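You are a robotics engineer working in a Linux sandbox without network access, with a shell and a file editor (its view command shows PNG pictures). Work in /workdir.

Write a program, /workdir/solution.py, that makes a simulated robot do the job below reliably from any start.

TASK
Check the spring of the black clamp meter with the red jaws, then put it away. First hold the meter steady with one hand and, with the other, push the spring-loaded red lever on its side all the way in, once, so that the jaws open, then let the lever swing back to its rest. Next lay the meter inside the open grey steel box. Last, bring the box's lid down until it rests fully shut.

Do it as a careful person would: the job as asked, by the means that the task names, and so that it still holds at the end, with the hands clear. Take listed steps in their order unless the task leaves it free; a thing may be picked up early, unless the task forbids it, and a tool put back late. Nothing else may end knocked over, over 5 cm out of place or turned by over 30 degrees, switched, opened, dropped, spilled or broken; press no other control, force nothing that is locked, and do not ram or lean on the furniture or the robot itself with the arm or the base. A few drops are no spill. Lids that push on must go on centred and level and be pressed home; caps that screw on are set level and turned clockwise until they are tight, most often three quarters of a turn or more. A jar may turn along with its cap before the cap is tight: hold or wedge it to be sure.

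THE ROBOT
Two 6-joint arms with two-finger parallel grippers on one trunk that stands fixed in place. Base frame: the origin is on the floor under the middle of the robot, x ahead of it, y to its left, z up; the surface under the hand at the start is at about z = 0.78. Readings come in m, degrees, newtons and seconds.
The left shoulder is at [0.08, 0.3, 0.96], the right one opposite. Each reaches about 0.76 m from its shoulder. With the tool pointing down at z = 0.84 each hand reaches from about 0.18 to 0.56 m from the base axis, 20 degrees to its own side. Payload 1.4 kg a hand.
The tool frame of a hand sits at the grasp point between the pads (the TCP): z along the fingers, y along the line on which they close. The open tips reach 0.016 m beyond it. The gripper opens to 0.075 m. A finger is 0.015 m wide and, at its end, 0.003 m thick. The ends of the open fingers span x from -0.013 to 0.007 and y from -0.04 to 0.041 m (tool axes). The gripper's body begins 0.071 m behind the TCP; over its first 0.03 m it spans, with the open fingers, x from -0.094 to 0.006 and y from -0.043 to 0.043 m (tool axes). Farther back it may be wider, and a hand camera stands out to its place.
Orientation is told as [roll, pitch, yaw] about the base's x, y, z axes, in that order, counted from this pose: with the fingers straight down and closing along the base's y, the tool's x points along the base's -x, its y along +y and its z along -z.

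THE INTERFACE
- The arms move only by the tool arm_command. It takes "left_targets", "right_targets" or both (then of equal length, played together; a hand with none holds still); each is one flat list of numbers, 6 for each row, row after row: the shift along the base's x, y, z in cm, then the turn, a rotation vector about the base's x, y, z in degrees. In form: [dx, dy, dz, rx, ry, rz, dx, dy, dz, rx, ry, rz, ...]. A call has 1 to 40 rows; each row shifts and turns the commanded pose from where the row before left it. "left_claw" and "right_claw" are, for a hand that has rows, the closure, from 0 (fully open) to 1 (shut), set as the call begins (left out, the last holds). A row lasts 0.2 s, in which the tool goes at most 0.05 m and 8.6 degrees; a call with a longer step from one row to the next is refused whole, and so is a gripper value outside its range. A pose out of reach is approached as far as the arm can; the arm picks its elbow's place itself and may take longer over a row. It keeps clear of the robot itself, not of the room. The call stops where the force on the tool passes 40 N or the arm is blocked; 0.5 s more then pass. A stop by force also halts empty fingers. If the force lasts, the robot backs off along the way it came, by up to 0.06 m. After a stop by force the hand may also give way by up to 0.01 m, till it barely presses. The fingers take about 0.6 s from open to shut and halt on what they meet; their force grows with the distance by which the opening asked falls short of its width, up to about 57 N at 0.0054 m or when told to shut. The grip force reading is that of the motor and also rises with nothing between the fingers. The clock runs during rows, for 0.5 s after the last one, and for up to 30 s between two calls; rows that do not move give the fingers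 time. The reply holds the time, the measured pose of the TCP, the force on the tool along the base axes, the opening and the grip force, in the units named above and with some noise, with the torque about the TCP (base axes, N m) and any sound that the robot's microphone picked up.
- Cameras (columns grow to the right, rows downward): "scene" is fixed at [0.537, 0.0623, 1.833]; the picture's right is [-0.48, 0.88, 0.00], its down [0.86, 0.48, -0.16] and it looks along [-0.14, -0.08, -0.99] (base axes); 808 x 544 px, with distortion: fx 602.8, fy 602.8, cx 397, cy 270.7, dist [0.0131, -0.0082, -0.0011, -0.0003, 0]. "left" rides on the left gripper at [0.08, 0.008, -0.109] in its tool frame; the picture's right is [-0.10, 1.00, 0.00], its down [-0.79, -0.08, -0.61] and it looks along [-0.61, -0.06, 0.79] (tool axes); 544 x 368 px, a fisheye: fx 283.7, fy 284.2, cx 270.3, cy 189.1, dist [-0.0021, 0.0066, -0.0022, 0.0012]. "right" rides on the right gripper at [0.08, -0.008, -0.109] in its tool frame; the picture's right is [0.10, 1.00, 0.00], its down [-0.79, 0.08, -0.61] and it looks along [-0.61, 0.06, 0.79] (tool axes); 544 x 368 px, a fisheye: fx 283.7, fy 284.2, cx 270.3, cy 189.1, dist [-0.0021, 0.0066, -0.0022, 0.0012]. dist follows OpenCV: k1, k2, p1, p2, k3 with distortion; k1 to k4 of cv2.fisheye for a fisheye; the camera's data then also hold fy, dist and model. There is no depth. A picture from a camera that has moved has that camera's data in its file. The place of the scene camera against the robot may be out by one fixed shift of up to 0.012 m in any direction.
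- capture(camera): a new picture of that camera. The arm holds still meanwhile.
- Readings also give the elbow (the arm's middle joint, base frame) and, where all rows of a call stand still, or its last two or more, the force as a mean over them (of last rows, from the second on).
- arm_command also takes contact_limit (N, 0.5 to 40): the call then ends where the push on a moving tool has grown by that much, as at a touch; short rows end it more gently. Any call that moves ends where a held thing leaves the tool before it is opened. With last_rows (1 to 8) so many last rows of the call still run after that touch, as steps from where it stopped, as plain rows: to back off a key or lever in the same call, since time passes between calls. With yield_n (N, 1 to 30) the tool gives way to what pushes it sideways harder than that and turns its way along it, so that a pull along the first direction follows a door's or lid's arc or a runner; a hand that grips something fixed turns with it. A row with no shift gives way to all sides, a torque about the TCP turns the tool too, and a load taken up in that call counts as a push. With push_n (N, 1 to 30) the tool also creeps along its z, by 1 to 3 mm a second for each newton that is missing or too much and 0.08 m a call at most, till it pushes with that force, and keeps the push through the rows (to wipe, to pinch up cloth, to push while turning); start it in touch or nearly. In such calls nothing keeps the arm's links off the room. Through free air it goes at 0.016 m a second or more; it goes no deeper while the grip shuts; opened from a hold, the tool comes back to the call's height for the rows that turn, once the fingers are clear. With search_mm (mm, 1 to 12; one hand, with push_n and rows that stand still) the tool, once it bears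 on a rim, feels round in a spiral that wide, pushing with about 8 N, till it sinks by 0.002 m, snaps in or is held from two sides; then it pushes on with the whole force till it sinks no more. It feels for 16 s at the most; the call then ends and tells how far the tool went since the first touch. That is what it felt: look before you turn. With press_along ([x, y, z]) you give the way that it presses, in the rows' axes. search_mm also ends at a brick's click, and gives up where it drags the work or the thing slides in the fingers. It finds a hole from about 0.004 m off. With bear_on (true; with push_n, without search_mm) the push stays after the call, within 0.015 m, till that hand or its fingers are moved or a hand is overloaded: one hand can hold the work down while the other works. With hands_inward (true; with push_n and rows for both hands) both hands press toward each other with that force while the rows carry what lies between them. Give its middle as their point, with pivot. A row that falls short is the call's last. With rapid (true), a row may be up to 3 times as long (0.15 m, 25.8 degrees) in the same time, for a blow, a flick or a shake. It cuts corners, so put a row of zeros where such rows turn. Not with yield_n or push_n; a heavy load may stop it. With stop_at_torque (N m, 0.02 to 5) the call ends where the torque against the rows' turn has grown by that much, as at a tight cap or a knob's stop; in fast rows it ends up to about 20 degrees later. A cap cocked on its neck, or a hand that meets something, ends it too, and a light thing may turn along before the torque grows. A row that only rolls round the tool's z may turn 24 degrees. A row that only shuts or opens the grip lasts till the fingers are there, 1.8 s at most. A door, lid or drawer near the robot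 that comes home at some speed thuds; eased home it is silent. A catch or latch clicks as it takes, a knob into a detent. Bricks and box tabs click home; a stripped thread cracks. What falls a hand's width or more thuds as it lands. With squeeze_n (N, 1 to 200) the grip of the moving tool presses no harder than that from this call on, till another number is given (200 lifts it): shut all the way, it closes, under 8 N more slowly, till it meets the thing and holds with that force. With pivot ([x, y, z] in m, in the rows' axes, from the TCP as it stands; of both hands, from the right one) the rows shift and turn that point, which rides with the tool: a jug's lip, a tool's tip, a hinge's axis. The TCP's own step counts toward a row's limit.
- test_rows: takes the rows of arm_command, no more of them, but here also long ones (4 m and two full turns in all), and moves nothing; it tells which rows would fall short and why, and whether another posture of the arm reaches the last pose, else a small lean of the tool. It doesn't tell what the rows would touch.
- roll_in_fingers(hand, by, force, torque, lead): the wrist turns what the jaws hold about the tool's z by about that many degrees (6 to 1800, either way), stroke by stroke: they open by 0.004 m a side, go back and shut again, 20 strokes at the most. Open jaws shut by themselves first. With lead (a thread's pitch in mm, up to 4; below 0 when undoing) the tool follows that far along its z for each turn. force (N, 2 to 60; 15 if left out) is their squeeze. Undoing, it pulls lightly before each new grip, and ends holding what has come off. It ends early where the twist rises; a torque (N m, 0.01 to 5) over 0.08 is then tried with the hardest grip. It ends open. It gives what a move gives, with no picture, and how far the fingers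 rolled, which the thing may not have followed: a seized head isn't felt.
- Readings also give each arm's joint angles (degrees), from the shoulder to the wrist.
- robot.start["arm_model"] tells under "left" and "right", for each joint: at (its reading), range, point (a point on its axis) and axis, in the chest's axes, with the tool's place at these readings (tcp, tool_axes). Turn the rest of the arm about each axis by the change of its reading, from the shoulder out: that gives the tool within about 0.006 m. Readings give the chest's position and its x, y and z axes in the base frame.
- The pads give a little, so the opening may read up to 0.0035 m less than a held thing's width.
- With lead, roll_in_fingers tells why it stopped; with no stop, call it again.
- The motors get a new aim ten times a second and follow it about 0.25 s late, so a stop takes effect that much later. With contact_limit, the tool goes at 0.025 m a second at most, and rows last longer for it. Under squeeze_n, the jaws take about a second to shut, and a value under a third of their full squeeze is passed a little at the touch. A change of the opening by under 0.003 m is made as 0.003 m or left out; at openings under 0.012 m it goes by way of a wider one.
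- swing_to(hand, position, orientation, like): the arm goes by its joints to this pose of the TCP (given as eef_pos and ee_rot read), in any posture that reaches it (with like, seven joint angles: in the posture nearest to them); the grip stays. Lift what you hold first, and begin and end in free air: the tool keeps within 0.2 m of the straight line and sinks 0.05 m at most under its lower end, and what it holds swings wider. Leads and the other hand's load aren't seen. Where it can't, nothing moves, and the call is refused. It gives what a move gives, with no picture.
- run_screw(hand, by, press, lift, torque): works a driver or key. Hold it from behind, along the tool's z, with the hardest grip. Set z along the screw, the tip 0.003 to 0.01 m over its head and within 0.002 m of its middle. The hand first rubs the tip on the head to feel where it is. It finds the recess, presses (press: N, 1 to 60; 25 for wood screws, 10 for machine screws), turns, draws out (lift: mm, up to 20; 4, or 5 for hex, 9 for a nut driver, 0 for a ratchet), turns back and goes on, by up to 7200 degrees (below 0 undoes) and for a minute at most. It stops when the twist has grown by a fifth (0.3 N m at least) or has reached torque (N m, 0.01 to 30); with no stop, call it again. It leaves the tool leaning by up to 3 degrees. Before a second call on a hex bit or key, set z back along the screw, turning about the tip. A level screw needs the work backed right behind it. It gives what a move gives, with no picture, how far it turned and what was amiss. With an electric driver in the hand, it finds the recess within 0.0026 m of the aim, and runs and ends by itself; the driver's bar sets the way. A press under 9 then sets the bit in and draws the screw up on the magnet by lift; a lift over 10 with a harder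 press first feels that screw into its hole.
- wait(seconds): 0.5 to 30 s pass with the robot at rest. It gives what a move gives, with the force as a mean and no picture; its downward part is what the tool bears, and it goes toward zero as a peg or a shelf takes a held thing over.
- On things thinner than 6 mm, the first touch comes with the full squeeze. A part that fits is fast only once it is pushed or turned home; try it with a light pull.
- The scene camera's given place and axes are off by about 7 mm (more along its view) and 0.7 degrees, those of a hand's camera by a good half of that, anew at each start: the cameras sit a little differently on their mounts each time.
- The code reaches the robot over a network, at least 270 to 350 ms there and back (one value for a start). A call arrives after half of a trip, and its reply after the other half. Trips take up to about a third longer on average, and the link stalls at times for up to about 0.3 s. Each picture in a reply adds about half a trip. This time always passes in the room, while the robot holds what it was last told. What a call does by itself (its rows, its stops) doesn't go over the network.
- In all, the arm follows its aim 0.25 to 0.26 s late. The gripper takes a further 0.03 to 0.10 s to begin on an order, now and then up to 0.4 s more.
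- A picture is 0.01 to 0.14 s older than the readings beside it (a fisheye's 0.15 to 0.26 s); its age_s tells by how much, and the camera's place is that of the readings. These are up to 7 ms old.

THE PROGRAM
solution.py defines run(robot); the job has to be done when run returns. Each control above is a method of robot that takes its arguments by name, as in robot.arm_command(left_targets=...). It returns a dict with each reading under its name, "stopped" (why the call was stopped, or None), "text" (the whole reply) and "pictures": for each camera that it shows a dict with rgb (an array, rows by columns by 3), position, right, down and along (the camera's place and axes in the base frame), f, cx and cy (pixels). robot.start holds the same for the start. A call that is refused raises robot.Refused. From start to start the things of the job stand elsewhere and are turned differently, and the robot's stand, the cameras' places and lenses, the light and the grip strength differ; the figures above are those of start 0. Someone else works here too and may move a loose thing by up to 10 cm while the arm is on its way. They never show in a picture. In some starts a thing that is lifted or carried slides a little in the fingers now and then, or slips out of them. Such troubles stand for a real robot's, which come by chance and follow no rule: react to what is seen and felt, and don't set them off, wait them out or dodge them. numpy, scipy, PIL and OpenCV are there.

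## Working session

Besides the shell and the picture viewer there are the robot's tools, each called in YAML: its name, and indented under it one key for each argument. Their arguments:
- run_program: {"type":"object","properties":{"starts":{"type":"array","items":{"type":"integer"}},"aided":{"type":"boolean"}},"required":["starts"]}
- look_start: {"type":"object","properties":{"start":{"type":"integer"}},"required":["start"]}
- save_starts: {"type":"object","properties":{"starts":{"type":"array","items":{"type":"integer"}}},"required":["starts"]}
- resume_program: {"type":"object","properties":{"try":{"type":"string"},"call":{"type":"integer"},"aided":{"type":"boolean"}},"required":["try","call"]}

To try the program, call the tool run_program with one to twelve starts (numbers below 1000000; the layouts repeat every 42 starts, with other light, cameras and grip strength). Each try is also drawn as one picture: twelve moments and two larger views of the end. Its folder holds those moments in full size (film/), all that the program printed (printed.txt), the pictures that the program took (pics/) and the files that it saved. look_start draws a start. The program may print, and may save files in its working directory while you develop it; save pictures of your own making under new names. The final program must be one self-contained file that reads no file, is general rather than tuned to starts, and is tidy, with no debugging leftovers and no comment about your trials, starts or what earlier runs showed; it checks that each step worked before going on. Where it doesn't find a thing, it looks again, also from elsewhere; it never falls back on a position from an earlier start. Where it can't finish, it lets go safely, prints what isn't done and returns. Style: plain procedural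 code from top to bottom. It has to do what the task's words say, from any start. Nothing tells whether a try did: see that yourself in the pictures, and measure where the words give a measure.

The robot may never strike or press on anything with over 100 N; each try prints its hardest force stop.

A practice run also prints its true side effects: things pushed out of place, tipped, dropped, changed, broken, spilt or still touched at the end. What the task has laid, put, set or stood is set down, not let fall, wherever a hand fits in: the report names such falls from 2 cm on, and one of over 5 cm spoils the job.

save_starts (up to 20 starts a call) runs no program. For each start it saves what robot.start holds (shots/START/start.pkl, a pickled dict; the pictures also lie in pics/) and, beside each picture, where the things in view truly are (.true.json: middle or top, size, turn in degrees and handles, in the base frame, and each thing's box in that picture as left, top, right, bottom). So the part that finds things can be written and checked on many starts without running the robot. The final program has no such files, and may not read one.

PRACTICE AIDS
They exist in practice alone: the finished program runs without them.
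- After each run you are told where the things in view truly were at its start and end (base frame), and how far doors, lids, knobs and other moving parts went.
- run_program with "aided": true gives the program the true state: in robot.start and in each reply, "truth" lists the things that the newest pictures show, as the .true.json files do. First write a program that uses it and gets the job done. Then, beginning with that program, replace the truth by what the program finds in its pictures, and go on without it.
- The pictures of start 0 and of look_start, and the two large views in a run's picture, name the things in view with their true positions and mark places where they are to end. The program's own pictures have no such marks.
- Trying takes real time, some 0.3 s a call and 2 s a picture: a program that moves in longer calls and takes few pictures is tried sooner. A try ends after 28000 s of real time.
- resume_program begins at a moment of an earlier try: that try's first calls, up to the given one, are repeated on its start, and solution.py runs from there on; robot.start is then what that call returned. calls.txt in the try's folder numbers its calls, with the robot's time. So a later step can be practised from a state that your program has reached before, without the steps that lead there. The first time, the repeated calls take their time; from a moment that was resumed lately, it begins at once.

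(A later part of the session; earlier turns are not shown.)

```bash
cd /workdir/dev; ls; wc -l parts/*; cat parts/10_geometry.py parts/20_arms.py parts/30_things.py
```

```text
am.py
ba.py
base.py
build.py
crop.py
debug.py
e1.py
e2.py
e3.py
e4.py
e5.py
e6.py
ed.py
exp1.py
exp10.py
exp11.py
exp2.py
exp3.py
exp4.py
exp5.py
exp6.py
exp7.py
exp8.py
exp9.py
expcommon.py
lev.py
lib.py
mont.py
parts
parts_v1
parts_v2
pics.py
pics2.py
show.py
summ.py
t1.py
t10.py
t11.py
t12.py
t13.py
t14.py
t15.py
t16.py
t17.py
t18.py
t19.py
t2.py
t20.py
t21.py
t22.py
t23.py
t24.py
t25.py
t26.py
t27.py
t28.py
t3.py
t4.py
t5.py
t6.py
t7.py
t8.py
t9.py
tile.py
   90 parts/10_geometry.py
  109 parts/20_arms.py
  110 parts/30_things.py
  253 parts/40_vision.py
  140 parts/50_clearance.py
  150 parts/60_meter_plans.py
   84 parts/65_lid_plans.py
  319 parts/70_robot.py
  232 parts/80_task.py
 1487 total
"""Check the clamp meter's spring, lay the meter in the steel box and shut the lid."""
import re

import cv2
import numpy as np
from scipy.spatial.transform import Rotation

# ---------------------------------------------------------------- geometry
# A pose is a 4 x 4 matrix; most functions here also take stacks of poses.

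UP = np.array([0.0, 0.0, 1.0])
TABLE = 0.78


def pose(R=np.eye(3), p=(0, 0, 0)):
    R, p = np.asarray(R, float), np.asarray(p, float)
    T = np.zeros(np.broadcast_shapes(R.shape[:-2], p.shape[:-1]) + (4, 4))
    T[..., :3, :3], T[..., :3, 3], T[..., 3, 3] = R, p, 1
    return T


def vector(x, y, z):
    return np.stack(np.broadcast_arrays(x, y, z), -1).astype(float)


def shift(x, y, z):
    return pose(p=vector(x, y, z))


def spin(x, y, z):
    """The turn by a rotation vector in degrees."""
    v = vector(x, y, z)
    R = Rotation.from_rotvec(v.reshape(-1, 3), degrees=True).as_matrix()
    return pose(R.reshape(v.shape[:-1] + (3, 3)))


def spin_of(T):
    return Rotation.from_matrix(T[..., :3, :3]).as_rotvec(degrees=True)


def inverse(T):
    R = np.swapaxes(T[..., :3, :3], -1, -2)
    return pose(R, -(R @ T[..., :3, 3:])[..., 0])


def place(T, points):
    """Rows of points, carried by the pose."""
    return np.asarray(points, float) @ np.swapaxes(T[..., :3, :3], -1, -2) + T[..., None, :3, 3]


def unit(v):
    return v / (np.linalg.norm(v, axis=-1, keepdims=True) + 1e-12)


def yaw_of(T):
    return np.degrees(np.arctan2(T[1, 0], T[0, 0]))


def tilt_of(T):
    return np.degrees(np.arccos(np.clip(T[2, 2], -1, 1)))


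def levelled(T, z):
    return shift(T[0, 3], T[1, 3], z) @ spin(0, 0, yaw_of(T))


def apart(A, B):
    """Distance and angle between two poses."""
    return np.linalg.norm(A[:3, 3] - B[:3, 3]), np.linalg.norm(spin_of(inverse(A) @ B))


def near(A, B, distance, angle):
    return bool(np.all(np.less(apart(A, B), (distance, angle))))


def line(A, B, step=0.02, turn=6.0):
    """Poses on the straight way from A (left out) to B."""
    distance, angle = apart(A, B)
    n = int(np.ceil(max(distance / step, angle / turn, 1e-6)))
    s = np.arange(1, n + 1)[:, None] / n
    turns = spin(*(s * spin_of(B @ inverse(A))).T)
    return pose(turns[:, :3, :3] @ A[:3, :3], A[:3, 3] + s * (B[:3, 3] - A[:3, 3]))


def grid(*axes):
    return [a.ravel() for a in np.meshgrid(*axes, indexing="ij")]


DOWN = spin(0, 180, 0)

# ---------------------------------------------------------------- the arms

HANDS = ("left", "right")
SIDE = {"left": 1.0, "right": -1.0}
OTHER = {"left": "right", "right": "left"}
UPPER_ARM, FOREARM, FOREARM_BEND = 0.264, 0.2522, 13.76
WRIST, HAND_LENGTH, HAND_OFFSET = 0.074, 0.1663, 0.044
OPEN, TIP = 0.075, 0.016
# The elbow is kept bent: a nearly straight arm reads forces that are not there.
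JOINT_LOW = np.array([-120.0, -75, 38, -88, 2, -118])
JOINT_HIGH = np.array([120.0, 118, 170, 88, 178, 118])
JOINT_STIFFNESS = np.array([1.45, 1.3, 1.5, 0.23, 0.26, 0.24])  # N m for each degree
# Places are given as the scene camera sees them. Each arm lies off its readings by a shift that its camera shows.
offsets = {hand: np.zeros(3) for hand in HANDS}


def arm_root(hand):
    return np.array([0.06, 0.3 * SIDE[hand], 0.96]) + offsets[hand]


def arm_plane(hand, azimuth):
    out = vector(np.cos(azimuth), np.sin(azimuth), 0)
    return arm_root(hand) + 0.02 * out, out, np.cross(UP, out)


def joints_for(hand, T):
    """The six joint angles that put the tool at T; a pose out of reach gives a straight elbow."""
    s, x, z = SIDE[hand], T[..., :3, 0], T[..., :3, 2]
    wrist = T[..., :3, 3] - HAND_LENGTH * z - HAND_OFFSET * x
    azimuth = np.arctan2(wrist[..., 1] - arm_root(hand)[1], wrist[..., 0] - arm_root(hand)[0])
    shoulder, out, left = arm_plane(hand, azimuth)
    swing = np.arcsin(np.clip(np.sum(z * left, -1), -1, 1))
    dip = np.arctan2(np.sum(z * out, -1), z[..., 2]) % (2 * np.pi) - np.pi / 2
    a = np.sum((wrist - shoulder) * out, -1) - WRIST * np.cos(dip)
    b = (wrist - shoulder)[..., 2] + WRIST * np.sin(dip)
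    bend = np.arccos(np.clip((a * a + b * b - UPPER_ARM ** 2 - FOREARM ** 2) / (2 * UPPER_ARM * FOREARM), -1, 1))
    lean = np.arctan2(a, b) - np.arctan2(FOREARM * np.sin(bend), UPPER_ARM + FOREARM * np.cos(bend))
    below = -np.sin(dip)[..., None] * out - np.cos(dip)[..., None] * UP
    roll = np.arctan2(np.sum(np.cross(below, x) * z, -1), np.sum(below * x, -1))
    q = np.degrees(np.stack([-s * azimuth, lean, bend, dip - lean - bend, s * swing, -s * roll], -1))
    return q + [0, 0, FOREARM_BEND, 90 - FOREARM_BEND, 90, 0]


def joint_room(q):
    return np.minimum(q - JOINT_LOW, JOINT_HIGH - q).min(-1)


def arm_at(hand, q):
    """The tool's pose for these joint angles, and balls (x, y, z, radius) that fill the arm."""
    s = SIDE[hand]
    angle = np.radians(q - np.array([0, 0, FOREARM_BEND, 90 - FOREARM_BEND, 90, 0]))[..., None]
    lean, fore, dip = (angle[..., 1:k, :].sum(-2) for k in (2, 3, 4))
    swing, roll = s * angle[..., 4, :], -s * angle[..., 5, :]
    shoulder, out, left = arm_plane(hand, -s * angle[..., 0, 0])
    elbow = shoulder + UPPER_ARM * (np.sin(lean) * out + np.cos(lean) * UP)
    fore_end = elbow + FOREARM * (np.sin(fore) * out + np.cos(fore) * UP)
    ahead, below = np.cos(dip) * out - np.sin(dip) * UP, -np.sin(dip) * out - np.cos(dip) * UP
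    wrist = fore_end + WRIST * ahead
    z = np.cos(swing) * ahead + np.sin(swing) * left
    x = np.cos(roll) * below + np.sin(roll) * np.cross(z, below)
    T = pose(np.stack([x, np.cross(z, x), z], -1), wrist + HAND_LENGTH * z + HAND_OFFSET * x)
    centres = [shoulder + k * (elbow - shoulder) for k in np.linspace(0.3, 1, 5)]
    centres += [elbow + k * (fore_end - elbow) for k in np.linspace(0.17, 1, 6)]
    centres += [wrist - 0.035 * ahead - 0.03 * below, wrist - 0.035 * below, wrist - 0.068 * below]
    centres = np.stack(centres, -2)
    radii = np.broadcast_to([0.045] * 11 + [0.037] * 3, centres.shape[:-1])
    return T, np.concatenate([centres, radii[..., None]], -1)


def strain(hand, T, force, point):
    """By how many degrees the soft joints must aim beyond T, for the hand to press with this force at this point."""
    carried = arm_at(hand, joints_for(hand, T)[..., None, :] + 0.01 * np.eye(7, 6))[0] @ inverse(T)[..., None, :, :]
    points = place(carried, point[..., None, None, :])[..., 0, :]
    levers = (points[..., :6, :] - points[..., 6:, :]) / np.radians(0.01)
    return np.sum(levers * force[..., None, :], -1) / JOINT_STIFFNESS


def finger_balls(gap):
    """Balls that fill the two wedge-shaped fingers, in the tool's frame."""
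    balls = []
    for z, back, thick in [(0.0145, -0.007, 0.003), (0.007, -0.014, 0.005), (0, -0.021, 0.006),
                           (-0.009, -0.029, 0.009), (-0.019, -0.038, 0.013), (-0.031, -0.052, 0.018),
                           (-0.044, -0.075, 0.025), (-0.057, -0.096, 0.031)]:
        r = thick / 2
        for x in np.linspace(back + r, 0.007 - r, 2 + int((0.007 - back - thick) / max(thick, 0.012))):
            balls += [(x, side * (gap / 2 + r), z, r) for side in (-1, 1)]
    return np.array(balls)


PALM_BALLS = np.array([(x, y, -0.077, 0.013) for x in np.linspace(-0.084, -0.004, 5)
                       for y in np.linspace(-0.034, 0.034, 4)]
                      + [(-0.044, 0, z, 0.032) for z in (-0.11, -0.138, -0.166)] + [(-0.08, 0, -0.096, 0.02)])
CAMERA_BALLS = np.array([(x, 0, -0.117, 0.009) for x in np.linspace(-0.005, 0.06, 6)] + [(0.087, 0, -0.117, 0.024)])


def hand_balls(gap):
    return np.vstack([finger_balls(gap), PALM_BALLS, CAMERA_BALLS])


def place_balls(T, balls):
    centres = place(T, balls[:, :3])
    return np.concatenate([centres, np.broadcast_to(balls[:, 3:], centres.shape[:-1] + (1,))], -1)


def body_balls(hand, q, tool_balls):
    T, arm = arm_at(hand, q)
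    return np.concatenate([place_balls(T, tool_balls), arm], -2)


# ---------------------------------------------------------------- the things
# A model holds the edges that a camera can see, the blocks that hide them and the hinge of its moving part.
# A row of edges is: point, direction, the normals of the two faces that meet there, radius, colour, moves.

RED, BRIGHT, DARK, STEEL, ANY = range(5)
NONE = (0, 0, 0)


def edges_along(points, colour, radius=0.0, face=NONE, other_face=NONE, moves=False, step=0.003):
    rows = []
    for a, b in zip(np.array(points[:-1], float), np.array(points[1:], float)):
        n = max(1, round(np.linalg.norm(b - a) / step))
        rows += [np.r_[a + (b - a) * (k + 0.5) / n, unit(b - a), face, other_face, radius, colour, moves]
                 for k in range(n)]
    return np.array(rows)


def edges_of_body(low, high, radius, colour, moves=False, step=0.004):
    """The rounded edges round the top of a block and up its corners. Those at its foot are lost in shadow."""
    (x0, y0, z0), (x1, y1, z1) = np.add(low, radius), np.subtract(high, radius)
    corners, rows = np.array([(x0, y0, z1), (x1, y0, z1), (x1, y1, z1), (x0, y1, z1)]), []
    for a, b in zip(corners, np.roll(corners, -1, 0)):
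        along = unit(b - a)
        rows += [edges_along([a, b], colour, radius, np.cross(along, UP), UP, moves, step),
                 edges_along([(a[0], a[1], z0), a], colour, radius, np.cross(along, UP), -along, moves, step)]
    return np.vstack(rows)


def edges_of_rim(low, high, z, colour, other_face=NONE, moves=False, step=0.003, corner=0.0):
    corners = np.array([(low[0], low[1], z), (high[0], low[1], z), (high[0], high[1], z), (low[0], high[1], z)])
    rows = []
    for a, b in zip(corners, np.roll(corners, -1, 0)):
        along = unit(b - a)
        rows.append(edges_along([a + corner * along, b - corner * along], colour, 0, np.cross(along, UP), other_face,
                                moves, step))
    return np.vstack(rows)


def tube(points, radius, moves):
    end = np.array(points[-1])
    along = unit(end - points[-2])
    across = np.cross(along, UP) * radius * 0.7
    return np.vstack([edges_along(points, RED, radius, moves=moves),
                      edges_along([end - across, end + across], RED, face=along, moves=moves, step=0.002)])


# The meter's frame: origin in its middle, x toward the jaws, the lever on the side of -y.
METER_BODY = (-0.0872, -0.0298, -0.015), (0.0283, 0.0298, 0.015)
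METER_DIAL = (-0.0706, -0.0207, 0.0153), (-0.0292, 0.0207, 0.0153)
JAW = np.array([(0.029, 0.0212, 0), (0.0418, 0.0251, 0), (0.0558, 0.0268, 0), (0.0688, 0.0236, 0),
                (0.0773, 0.0168, 0), (0.083, 0.0055, 0)])
LEVER = np.array([(0.0172, -0.0322, 0), (0.0131, -0.0367, 0), (-0.0116, -0.044, 0)])
JAW_RADIUS, LEVER_RADIUS, LEVER_TRAVEL = 0.0057, 0.0042, 24.0
METER_Z = TABLE + 0.015
METER = {
    "edges": np.vstack([edges_of_body(*METER_BODY, 0.007, DARK), edges_of_rim(*METER_DIAL, 0.0153, BRIGHT),
                        tube(JAW, JAW_RADIUS, False), tube(JAW * [1, -1, 1], JAW_RADIUS, True),
                        tube(LEVER, LEVER_RADIUS, True)]),
    "blocks": [(*METER_BODY, False)],
    "hinge": ((0.0252, -0.0222, 0), (0, 0, -1)),
}

# The box's frame: origin under its middle, x along the hinge, y toward it. The lid is given shut.
# Its outer walls mirror the bench, so the rims are the edges to go by.
BOX_BASE = (-0.124, -0.083, 0), (0.124, 0.083, 0.053)
BOX_LID = (-0.124, -0.083, 0.054), (0.124, 0.083, 0.078)
LID_OPEN = 105.0


def box_edges():
    (x, y, rim), top = np.abs(BOX_LID[0]), BOX_LID[1][2]
    lid_sides = [edges_along([(side * x, -y, rim), (side * x, -y, top)], STEEL, face=(side, 0, 0), moves=True,
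                             step=0.006) for side in (-1, 1)]
    lid_sides += [edges_along([(side * x, 0.004 - y, rim), (side * x, y - 0.004, rim)], STEEL, face=(side, 0, 0),
                              moves=True, step=0.006) for side in (-1, 1)]
    lid_front = [edges_along([(0.005 - x, -y, z), (x - 0.005, -y, z)], STEEL, face=(0, -1, 0),
                             other_face=(0, 0, up), moves=True, step=0.006) for z, up in ((rim, -1), (top, 1))]
    return np.vstack([edges_of_rim(*BOX_BASE, BOX_BASE[1][2], STEEL, step=0.006, corner=0.005)] + lid_sides + lid_front)


BOX = {"edges": box_edges(), "blocks": [(*BOX_BASE, False), (*BOX_LID, True)],
       "hinge": ((0, 0.086, 0.054), (-1, 0, 0))}
# From a hand the box also shows against the room, where it may be the lighter or the darker.
BOX_CLOSE = dict(BOX, edges=np.vstack([
    edges_of_rim(*BOX_BASE, BOX_BASE[1][2], ANY, step=0.005, corner=0.005),
    edges_of_rim(*BOX_LID, BOX_LID[0][2], ANY, -UP, True, 0.005, 0.005),
    edges_of_body(np.subtract(BOX_LID[0], (0, 0, 0.006)), BOX_LID[1], 0.006, ANY, True, 0.005)]))

# A finger's outer edge, inner edge and end as the hand's own camera sees them, counted from its pad.
FINGER_OUTER = np.array([(0.007, 0.0027, 0.0122), (0.007, 0.0046, 0), (0.007, 0.007, -0.013),
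                         (0.007, 0.0137, -0.029), (0.007, 0.0204, -0.044)])
FINGER_INNER = np.array([(0.004, 0.0001, 0.015), (-0.007, 0.0003, 0.015), (-0.02, 0.0006, 0), (-0.04, 0.0012, -0.027)])
FINGER_END = np.array([(0.007, 0.0008, 0.0143), (0.007, 0.0023, 0.0143)])


def fingers_model(gap):
    edges = []
    for side in (-1, 1):
        outer, inner, end = ((p + [0, gap / 2, 0]) * [1, side, 1] for p in (FINGER_OUTER, FINGER_INNER, FINGER_END))
        edges += [edges_along(outer, DARK, face=(0, side, 0)), edges_along(inner, DARK, face=(0, -side, 0)),
                  edges_along(end, DARK, face=UP, step=0.0003)]
    return {"edges": np.vstack(edges), "blocks": [], "hinge": (NONE, UP)}


def hinged(model, angle):
    """The pose of the model's moving part at this angle, in the model's frame."""
    point, axis = model["hinge"]
    return shift(*point) @ spin(*(np.multiply(angle, a) for a in axis)) @ inverse(shift(*point))
```

```bash
cd /workdir/dev; cat parts/70_robot.py parts/80_task.py
```

```text
# ---------------------------------------------------------------- moving
# Each hand keeps how far it is turned off its reading (twist), how far its aim is set ahead (lead), its aim while it
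# presses and the one before that (slack), the meter's pose in its fingers (load) and where its camera sits (mount).

link = {"robot": None, "reading": None, "doubt": None}
hands = {hand: {"twist": np.zeros(3), "lead": np.zeros(6), "aim": np.eye(4), "slack": None, "load": None, "mount": None,
                "mount_match": 0.0} for hand in HANDS}
# Friction keeps each joint at least this many degrees behind its aim, so the aim is set ahead by as much.
JOINT_LAG = np.array([0.15, 0.55, 0.35, 0.22, 0.22, 0.15])
PARK = np.array([-55.0, 0, 112, 48, 90, 0])


class Setback(Exception):
    """A step did not work; the hands let go and the job is taken up again from what is seen."""


def reading(hand, name):
    return link["reading"][f"{hand}_{name}"]


def read_tool(hand):
    turn = Rotation.from_euler("xyz", reading(hand, "ee_rot"), degrees=True).as_matrix()
    return pose(turn, reading(hand, "eef_pos") + offsets[hand]) @ DOWN


def tool(hand):
    return read_tool(hand) @ spin(*hands[hand]["twist"])


def as_read(hand, T):
    """The reading at which the tool is truly at T. The turn is made good only as far as the joints allow."""
    options = T @ spin(*np.outer(-hands[hand]["twist"], np.linspace(1, 0, 5)))
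    room = joint_room(joints_for(hand, options) + [0, 0, 4, 0, 0, 0])
    return options[np.argmax(np.minimum(room, 0))]


def arm_now(hand):
    return body_balls(hand, np.delete(reading(hand, "joint angles"), 2), hand_balls(reading(hand, "finger_gap")))


def command(hand, rows, **claw):
    """Plays the rows and tells whether all were reached. Raises a Setback if the robot stopped."""
    reply = link["robot"].arm_command(**{f"{hand}_targets": [float(v) for v in np.ravel(rows)]}, **claw)
    link["reading"], state = reply, hands[hand]
    if reply["stopped"]:
        for each in hands.values():
            each.update(lead=np.zeros(6), slack=None)
        raise Setback(f"the {hand} hand was stopped ({reply['stopped']})")
    short = re.search(r"out of reach.*?row (\d+)", reply["text"])
    for row in rows[:int(short[1]) - 1] if short else rows:
        state["aim"] = pose((spin(*row[3:]) @ state["aim"])[:3, :3], state["aim"][:3, 3] + row[:3] / 100)
    return not short


def rows_along(way):
    return np.c_[100 * np.diff(way[:, :3, 3], axis=0), spin_of(way[1:] @ inverse(way[:-1]))]


def glide(hand, poses, step):
    """Moves the tool through the poses, easing in and out, by at most step in a row."""
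    way = [read_tool(hand)]
    for T in poses:
        way += list(line(way[-1], as_read(hand, T), 0.01, 3))
    effort = np.cumsum([0] + [max(np.divide(apart(A, B), (step, 5.5))) + 1e-9 for A, B in zip(way, way[1:])])
    pace = np.array([1 / 3])
    while pace.sum() < effort[-1]:
        k = np.arange(len(pace) + 1) + 1
        pace = np.minimum(np.minimum(k, k[::-1]) / 3, 1)
    marks = np.cumsum(np.r_[0, pace]) * effort[-1] / pace.sum()
    q = np.stack([np.interp(marks, effort, joint) for joint in joints_for(hand, np.array(way)).T], 1)
    lead = [hands[hand]["lead"]]
    for change in np.diff(q, axis=0):
        lead.append(np.clip(lead[-1] + 3 * change, -JOINT_LAG, JOINT_LAG))
    hands[hand]["lead"], rows = lead[-1], rows_along(arm_at(hand, q + lead)[0])
    for first in range(0, len(rows), 40):
        if not command(hand, rows[first:first + 40]):
            raise Setback(f"the {hand} hand cannot reach that far")


def try_glide(hand, poses, step):
    try:
        glide(hand, poses, step)
    except Setback as trouble:
        print("Note:", trouble)
        return False
    return True


def move(hand, T, within=0.003):
    """Moves the tool straight to T and takes up the lag of the soft joints."""
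    for _ in range(3):
        if not near(read_tool(hand), as_read(hand, T), within, 500 * within):
            glide(hand, [T], 0.012)


def brace(hand):
    """Notes the aim at which the hand presses on nothing, before it begins to."""
    hands[hand].update(slack=read_tool(hand), aim=read_tool(hand))


def aim_at(hand, T):
    command(hand, rows_along(np.array([hands[hand]["aim"], *line(hands[hand]["aim"], T, 0.005, 2)])))


def press(hand, degrees):
    """Sets the braced hand's aim ahead by so much at each joint, as far as the joints allow."""
    if hands[hand]["slack"] is not None:
        aim_at(hand, arm_at(hand, (joints_for(hand, hands[hand]["slack"]) + degrees).clip(JOINT_LOW, JOINT_HIGH))[0])


def ease(hand):
    slack, hands[hand]["slack"] = hands[hand]["slack"], None
    if slack is not None:
        aim_at(hand, slack)


def moving_balls(hand):
    balls, load = hand_balls(reading(hand, "finger_gap")), hands[hand]["load"]
    return balls if load is None else np.vstack([balls, place_balls(load, METER_BALLS)])


def travel(hand, T, within=0.004):
    """Moves the tool to T round all that is in the way."""
    empty = hands[hand]["load"] is None
    way = route(hand, tool(hand), T, moving_balls(hand), obstacles(empty), arm_now(OTHER[hand])[::2], not empty)
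    if way is None:
        raise Setback(f"the {hand} hand has no free way")
    glide(hand, way, 0.03 if empty else 0.022)
    move(hand, T, within)


def set_fingers(hand, closure):
    if abs(reading(hand, "finger_gap") - OPEN * (1 - closure)) > 0.002:
        command(hand, np.zeros((1, 6)), **{f"{hand}_claw": closure})


def park(hand):
    """Takes the empty hand away from the things and out of the scene camera's way."""
    T = arm_at(hand, PARK)[0]
    if not near(tool(hand), T, 0.06, 20):
        if min(clearance(arm_now(hand), obstacles(True)), lowest(arm_now(hand)) - TABLE - 0.02) < 0.035:
            out = way_out(hand, tool(hand), moving_balls(hand), obstacles(True), arm_now(OTHER[hand])[::2])
            try_glide(hand, [out], 0.015)
        travel(hand, T, within=0.04)
    set_fingers(hand, 0)


# ---------------------------------------------------------------- looking

MODELS = {"meter": (METER, METER), "box": (BOX, BOX_CLOSE)}


def given_camera(picture):
    axes = np.array([picture["right"], picture["down"], picture["along"]]).T
    return pose(Rotation.from_matrix(axes).as_matrix(), picture["position"])


def find_mount(hand, picture):
    """Works out from the outline of the open fingers where the hand's camera truly sits."""
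    if hands[hand]["mount_match"] < 0.9 and reading(hand, "finger_gap") > 0.07:
        view = make_view(picture, shift(*offsets[hand]) @ given_camera(picture), np.zeros((0, 4)))
        found = locate(view, fingers_model(reading(hand, "finger_gap")), read_tool(hand), 0,
                       (0.003, 0.003, 0.006, 0.2, 0.2, 0.2, 0.1), view["camera"], span=8)
        if found["match"] >= hands[hand]["mount_match"]:
            hands[hand].update(mount=inverse(found["pose"]) @ view["camera"], mount_match=found["match"])


def look(camera, past_load=False):
    """A new view from that camera. With past_load, the meter in its fingers counts as part of the robot."""
    picture = link["robot"].capture(camera=camera)["pictures"][camera]
    balls = [arm_now(hand) + [0, 0, 0, 0.012 if camera == "scene" else 0.003] for hand in HANDS if hand != camera]
    if camera == "scene":
        return make_view(picture, given_camera(picture), np.vstack(balls))
    find_mount(camera, picture)
    own = [finger_balls(reading(camera, "finger_gap")), PALM_BALLS]
    if past_load and hands[camera]["load"] is not None:
        own.append(place_balls(hands[camera]["load"], METER_BALLS + [0, 0, 0, 0.004]))
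    balls.append(place_balls(tool(camera), np.vstack(own) + [0, 0, 0, 0.002]))
    return make_view(picture, tool(camera) @ hands[camera]["mount"], np.vstack(balls))


def best_of(fits):
    return max(fits, key=lambda found: found["score"])


def in_box(T):
    return bool(np.all(abs((inverse(world["box"]) @ T)[:2, 3]) < BOX_BASE[1][:2]))


def resting(name, T):
    """The pose put level at the height at which the thing rests there."""
    if name == "box":
        return levelled(T, TABLE)
    return levelled(T, METER_Z + 0.004 * (world["box"] is not None and in_box(T)))


def survey(names, camera="scene"):
    """Looks over the bench. Gives the names of the things that were not seen; they stay where they were last seen."""
    def fit_at(T, angle):
        tilt = 1 if camera == "scene" else 4
        return locate(view, MODELS[name][camera != "scene"], resting(name, T), angle,
                      (0.01, 0.01, 0.004 * tilt, tilt, tilt, 5, 0.1), span=8)

    view, missing = look(camera), []
    middle, half = shift(0.48, 0, METER_Z), (0.24, 0.46)
    if camera == "scene":
        world["edge"] = bench_edge(view)
    for name in names:
        angles = (0, LID_OPEN) if name == "box" and world["lid moved"] else (LID_OPEN * (name == "box"),)
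        fits = [fit_at(world[name], angle) for angle in angles if world[name] is not None]
        if not fits or best_of(fits)["match"] < 0.7:
            if name == "box":
                fits += [fit_at(T, LID_OPEN) for T in search_box(view, middle, half, LID_OPEN)]
            else:
                fits += [fit_at(T, 0) for T in search_meter(view, middle, half, range(0, 360, 8))]
        found = best_of(fits)
        if found["match"] > 0.55 and found["points"] > 80:
            world[name] = resting(name, found["pose"])
            if name == "box":
                world["lid"] = found["angle"]
        else:
            missing.append(name)
    return missing


def find(name):
    """Looks for the thing with the scene camera and, failing that, with the hands' cameras from above the bench."""
    if not survey([name]):
        return
    spots = [(world["edge"] + 0.15, y, TABLE) for y in (-0.25, 0.25, 0)]
    blocks = obstacles(True) + [(shift(0, 0, TABLE), (world["edge"], -1, 0), (1, 1, 0.25 * (world["box"] is None)))]
    for point in ([] if world[name] is None else [world[name][:3, 3]]) + spots:
        hand = "left" if point[1] > 0 else "right"
        T = vantage(hand, hands[hand]["mount"], point, PARK, blocks)
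        if T is not None:
            travel(hand, T, within=0.03)
            missing = survey([name], hand)
            park(hand)
            if not missing:
                return
    raise Setback(f"the {name} is not to be seen")


def hand_error(hand, name, seen):
    """The offset and the twist of the hand that make the thing, which its camera sees so, lie where it is known to."""
    true_tool = world[name] @ inverse(seen) @ tool(hand)
    return offsets[hand] + (true_tool - tool(hand))[:3, 3], spin_of(inverse(read_tool(hand)) @ true_tool)


def adopt(hand, offset, twist):
    offsets[hand], hands[hand]["twist"] = offset, twist
    if not hands[OTHER[hand]]["twist"].any():
        offsets[OTHER[hand]] = offset * [1, 1, 0]


def spot(hand, name, held=False):
    """Looks at a resting thing with the hand's camera, to learn exactly how the hand stands to it.

    A large surprise means that either the thing was moved or the hand is far off; the next survey tells which.
    """
    def fit_at(T):
        return locate(view, MODELS[name][1], T, world["lid"] * (name == "box"), (0.008, 0.008, 0.006, 3, 3, 4, 0.1),
                      shift(*tool(hand)[:3, 3]), span=12)

    view = look(hand, past_load=True)
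    found = fit_at(world[name])
    if found["match"] < 0.7 and name == "meter" and not held:
        found = best_of([found, *map(fit_at, search_meter(view, world[name], (0.06, 0.06), range(0, 360, 8)))])
    if found["match"] < 0.5 or found["points"] < 40:
        raise Setback(f"the {hand} hand does not see the {name}")
    offset, twist = hand_error(hand, name, found["pose"])
    if np.linalg.norm(offset) > 0.06 or np.linalg.norm(twist) > 11:
        raise Setback(f"the {name} is not where it was")
    if np.linalg.norm((offset - offsets[hand])[:2]) > 0.022 and not held:
        link["doubt"] = name, world[name], (hand, offset, twist)
        raise Setback(f"the {name} is not where it was expected")
    adopt(hand, offset, twist)


def settle_doubt():
    if link["doubt"]:
        name, before, error = link["doubt"]
        if near(world[name], before, 0.006, 3):
            adopt(*error)
    link["doubt"] = None


def gripping(hand):
    return abs(reading(hand, "finger_gap") - HELD_GAP) < 0.006 and reading(hand, "grasp_force") > 8


def check_load(hand):
    """Measures how the meter lies in the fingers."""
    if not gripping(hand):
        raise Setback("the meter is not between the fingers")
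    found = locate(look(hand), METER, tool(hand) @ hands[hand]["load"], 0, (0.008, 0.002, 0.006, 4, 8, 2, 0.1),
                   tool(hand), span=12)
    if found["match"] > 0.5:
        hands[hand]["load"] = inverse(tool(hand)) @ found["pose"]


def lever_angle(holder):
    """How far the lever and the jaw on it stand from their rest, by the camera that shows them best; else nan."""
    fits, held = [], tool(holder) @ hands[holder]["load"]
    for camera, T in ((OTHER[holder], world["meter"]), (holder, held), ("scene", held)):
        view = look(camera)
        fits.append(best_of(locate(view, METER, T, angle, (0.004, 0.004, 0.003, 1.5, 1.5, 2, 5), span=8)
                            for angle in (0, 12, 24)))
    found = max(fits, key=lambda found: found["moving"] * found["match"])
    return found["angle"] if found["moving"] > 8 and found["match"] > 0.45 else np.nan


def lid_angle(hand):
    """How far the lid stands open, as the hand beside it sees it."""
    view = look(hand)
    return best_of(locate(view, BOX_CLOSE, world["box"], angle, (0.005, 0.005, 0.005, 2, 2, 2, 3),
                          shift(*tool(hand)[:3, 3]), span=12) for angle in (0, 8, 16, LID_OPEN))["angle"]


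# ---------------------------------------------------------------- the job

JOB = {"checked": "pushing the lever all the way in", "sprang back": "seeing the lever swing back",
       "laid": "laying the meter in the box", "shut": "shutting the lid"}
done = dict.fromkeys(JOB, False)


def take(hand, grip):
    """Shuts the hand's fingers on the meter where it lies."""
    T = world["meter"] @ grip
    travel(hand, shift(0, 0, OVER_BOX if in_box(T) else HOVER) @ T, within=0.01)
    for _ in range(2):
        spot(hand, "meter")
        move(hand, shift(0, 0, 0.034) @ T)
    glide(hand, [T], 0.006)
    spot(hand, "meter")
    if not near(tool(hand), T, 0.012, 10):
        raise Setback("the fingers did not get round the meter")
    move(hand, T)
    set_fingers(hand, 1)
    hands[hand]["load"] = inverse(tool(hand)) @ world["meter"]
    check_load(hand)


def release(hand, up):
    if gripping(hand):
        world["meter"] = resting("meter", tool(hand) @ hands[hand]["load"])
    hands[hand]["load"] = None
    set_fingers(hand, 0)
    try_glide(hand, [shift(0, 0, up) @ tool(hand)], 0.012)


def push_lever(holder, push, down):
    """Drives the other hand's shut fingers against the lever until it gives no more. Gives the angles seen.

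    The soft arm bends under the load: each step sets the hand right again, and the bend tells how hard it pushes.
    The holder pushes back as hard.
    """
    pusher, meter, step = OTHER[holder], world["meter"], 0.0045
    way, point = meter[:3, 1], place(meter, [(-0.002, -0.034, 0)])[0]
    per_newton, back = strain(pusher, meter @ push, way, point), strain(holder, tool(holder), -way, point)
    levers = np.radians(per_newton) * JOINT_STIFFNESS
    give = levers @ per_newton
    short, blocked, force, angles = (push - inverse(meter) @ tool(pusher))[1, 3], 0, 0, []
    brace(pusher)
    try:
        for _ in range(36):
            ahead = short - step * (1 - blocked)
            T = meter @ shift(0.45 * np.clip(ahead, 0, 0.02), -ahead, 0) @ push
            glide(pusher, [arm_at(pusher, joints_for(pusher, T) + per_newton * blocked * step / give)[0]], 0.004)
            short, before = (push - inverse(meter) @ tool(pusher))[1, 3], short
            blocked = np.clip(1 - (before - short) / step, 0, 1)
            force = levers @ np.subtract(*joints_for(pusher, np.array([hands[pusher]["aim"], read_tool(pusher)]))) / give
            if force > PUSH_FORCE or short < -0.024:
                break
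            if force > 8 and not angles:
                angles.append(lever_angle(holder))
            if force > 4:
                press(holder, down + back * (force - 2))
    except Setback as trouble:
        print("Note:", trouble)
    angles.append(lever_angle(holder))
    press(holder, down + back * min(force, 8) / 2)
    ease(pusher)
    press(holder, down)
    return angles


def check_spring(holder, grip, push):
    """One hand holds the meter down on the bench; the other pushes the lever in once and lets it come back."""
    pusher = OTHER[holder]
    take(holder, grip)
    down = strain(holder, tool(holder), -HOLD_FORCE * UP, tool(holder)[:3, 3])
    brace(holder)
    press(holder, down)
    travel(pusher, world["meter"] @ PUSH_HOVER @ push, within=0.01)
    spot(pusher, "meter", held=True)
    set_fingers(pusher, 1)
    for up in (0.016, 0, 0):
        move(pusher, world["meter"] @ shift(0, 0, up) @ PUSH_START @ push)
        spot(pusher, "meter", held=True)
    if not gripping(holder):
        raise Setback("the meter is not between the fingers")
    angles = push_lever(holder, push, down)
    done["checked"] = not all(angle < 0.75 * LEVER_TRAVEL for angle in angles)
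    move(pusher, world["meter"] @ PUSH_START @ push, within=0.006)
    done["sprang back"] = not lever_angle(holder) > 6
    move(pusher, world["meter"] @ PUSH_HOVER @ push, within=0.01)
    park(pusher)
    ease(holder)
    release(holder, HOVER)
    if not done["checked"]:
        raise Setback("the lever did not go in")


def lay(hand, grip, target):
    """Brings the held meter over the target, sets it down there and lets go."""
    def tool_at(up):
        """The tool's pose with the meter so far over its target, as level as the arm can hold it there."""
        load = hands[hand]["load"]
        options = np.array([target @ grip, *line(target @ grip, target @ inverse(load), 1, 3)])
        askew = np.linalg.norm(spin_of(inverse(target) @ options @ load), axis=1)
        T = options[np.argmin(np.minimum(reach_cost(hand, options, hand_balls(OPEN), open_box_blocks()), 50)
                              + (askew / 6) ** 2)]
        rise = lowest(place_balls(target, METER_BALLS)) - lowest(place_balls(T @ load, METER_BALLS))
        return shift(*(target - T @ load)[:2, 3], rise + up) @ T

    boxed = in_box(target)
    high = OVER_BOX if boxed else OVER_BENCH
    travel(hand, tool_at(high))
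    check_load(hand)
    for _ in range(2 * boxed):
        spot(hand, "box")
        move(hand, tool_at(high))
    glide(hand, [tool_at(0.012)], 0.008)
    if (tool(hand) - tool_at(0.012))[2, 3] < 0.012:
        move(hand, tool_at(0.012), within=0.005)
        glide(hand, [tool_at(-0.008)], 0.004)
    if (tool(hand) - tool_at(0))[2, 3] > 0.01:
        try_glide(hand, [tool_at(high)], 0.012)
        raise Setback("the meter met something on its way down")
    if not gripping(hand):
        raise Setback("the meter is not between the fingers")
    release(hand, OVER_BOX if boxed else HOVER)
    done["laid"] = boxed


def carry(hand, grip, roll, target):
    """Takes the meter to the target; if it cannot be laid there, it is put back."""
    home, approach = world["meter"], leaning(grip, roll)
    take(hand, approach)
    done["laid"] = False
    move(hand, shift(0, 0, OVER_BOX if in_box(home) else OVER_BENCH) @ tool(hand), within=0.008)
    check_load(hand)
    try:
        lay(hand, grip, target)
    except Setback:
        if gripping(hand):
            lay(hand, approach, home)
        raise


def shut_lid(hand, way):
    """Takes the lid's edge between the open fingers, tips it forward, lets it down and draws the fingers out."""
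    way = world["box"] @ way
    travel(hand, way[0] @ shift(0, 0, -0.015), within=0.01)
    for _ in range(2):
        spot(hand, "box")
        move(hand, way[0])
    glide(hand, [way[1]], 0.006)
    if not near(tool(hand), way[1], 0.02, 12):
        try_glide(hand, [way[0]], 0.01)
        raise Setback("the fingers did not get round the lid")
    world["lid moved"] = True
    if not try_glide(hand, way[2:-1], 0.012):
        for T in way[1 + np.argmin([apart(tool(hand), T)[0] for T in way[:-1]]):-1]:
            try_glide(hand, [T], 0.012)
    for share in (1, 0.5):
        try_glide(hand, [shift(*share * (way[-1] - way[-2])[:3, 3]) @ tool(hand)], 0.004)
        world["lid"] = lid_angle(hand)
        if not 4 < world["lid"] < 45:
            break
    if world["lid"] > 4:
        raise Setback("the lid is not shut")


def stand_back():
    """Sets down what is held, lets go and takes both hands away."""
    for hand in sorted(HANDS, key=lambda hand: hands[hand]["load"] is not None):
        try:
            ease(hand)
            if hands[hand]["load"] is not None:
                if gripping(hand):
                    height = lowest(place_balls(tool(hand), moving_balls(hand))) - TABLE
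                    try_glide(hand, [shift(0, 0, -height - 0.005) @ tool(hand)], 0.005)
                release(hand, 0.04)
            park(hand)
        except (Setback, link["robot"].Refused) as trouble:
            print("Note:", trouble)


def attempt(thing, ways, action, *arguments):
    """Runs the action. If it fails, its ways, each given as (kind, hand, number), are noted as mishaps."""
    at = world[thing]
    try:
        action(*arguments)
    except (Setback, link["robot"].Refused):
        mishaps.extend((at, *way) for way in ways)
        raise


def next_move():
    """Looks at the bench and does the next part of the job."""
    find("box")
    if world["lid moved"] and world["lid"] < 45:
        done["shut"] = True
        return
    find("meter")
    settle_doubt()
    step = None if done["laid"] and in_box(world["meter"]) else next_step(done["checked"])
    if step and step[0] == "check":
        _, hand, grip, push = step
        attempt("meter", [("grip", hand, grip), ("push", hand, push)], check_spring, hand, GRIPS[grip], PUSHES[push])
    elif step:
        _, hand, grip, roll, target = step
        attempt("meter", [("grip", hand, grip)], carry, hand, GRIPS[grip], roll, target)
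    elif done["checked"] and in_box(world["meter"]):
        plan = plan_lid()
        if plan is None:
            raise Setback("neither hand can reach the lid")
        hand, number, way = plan
        attempt("box", [("lid", hand, number)], shut_lid, hand, way)
    else:
        raise Setback("neither hand can take the meter")


def run(robot):
    link.update(robot=robot, reading=robot.start)
    for hand in HANDS:
        find_mount(hand, robot.start["pictures"][hand])
    survey(["box", "meter"])
    stand_back()
    for _ in range(20):
        try:
            next_move()
        except (Setback, robot.Refused) as trouble:
            print("Setback:", trouble)
        stand_back()
        if done["shut"]:
            break
    left = [JOB[part] for part in JOB if not done[part]]
    print("Not done: " + "; ".join(left) if left else "Done: the spring is checked and the meter is shut in the box.")
```

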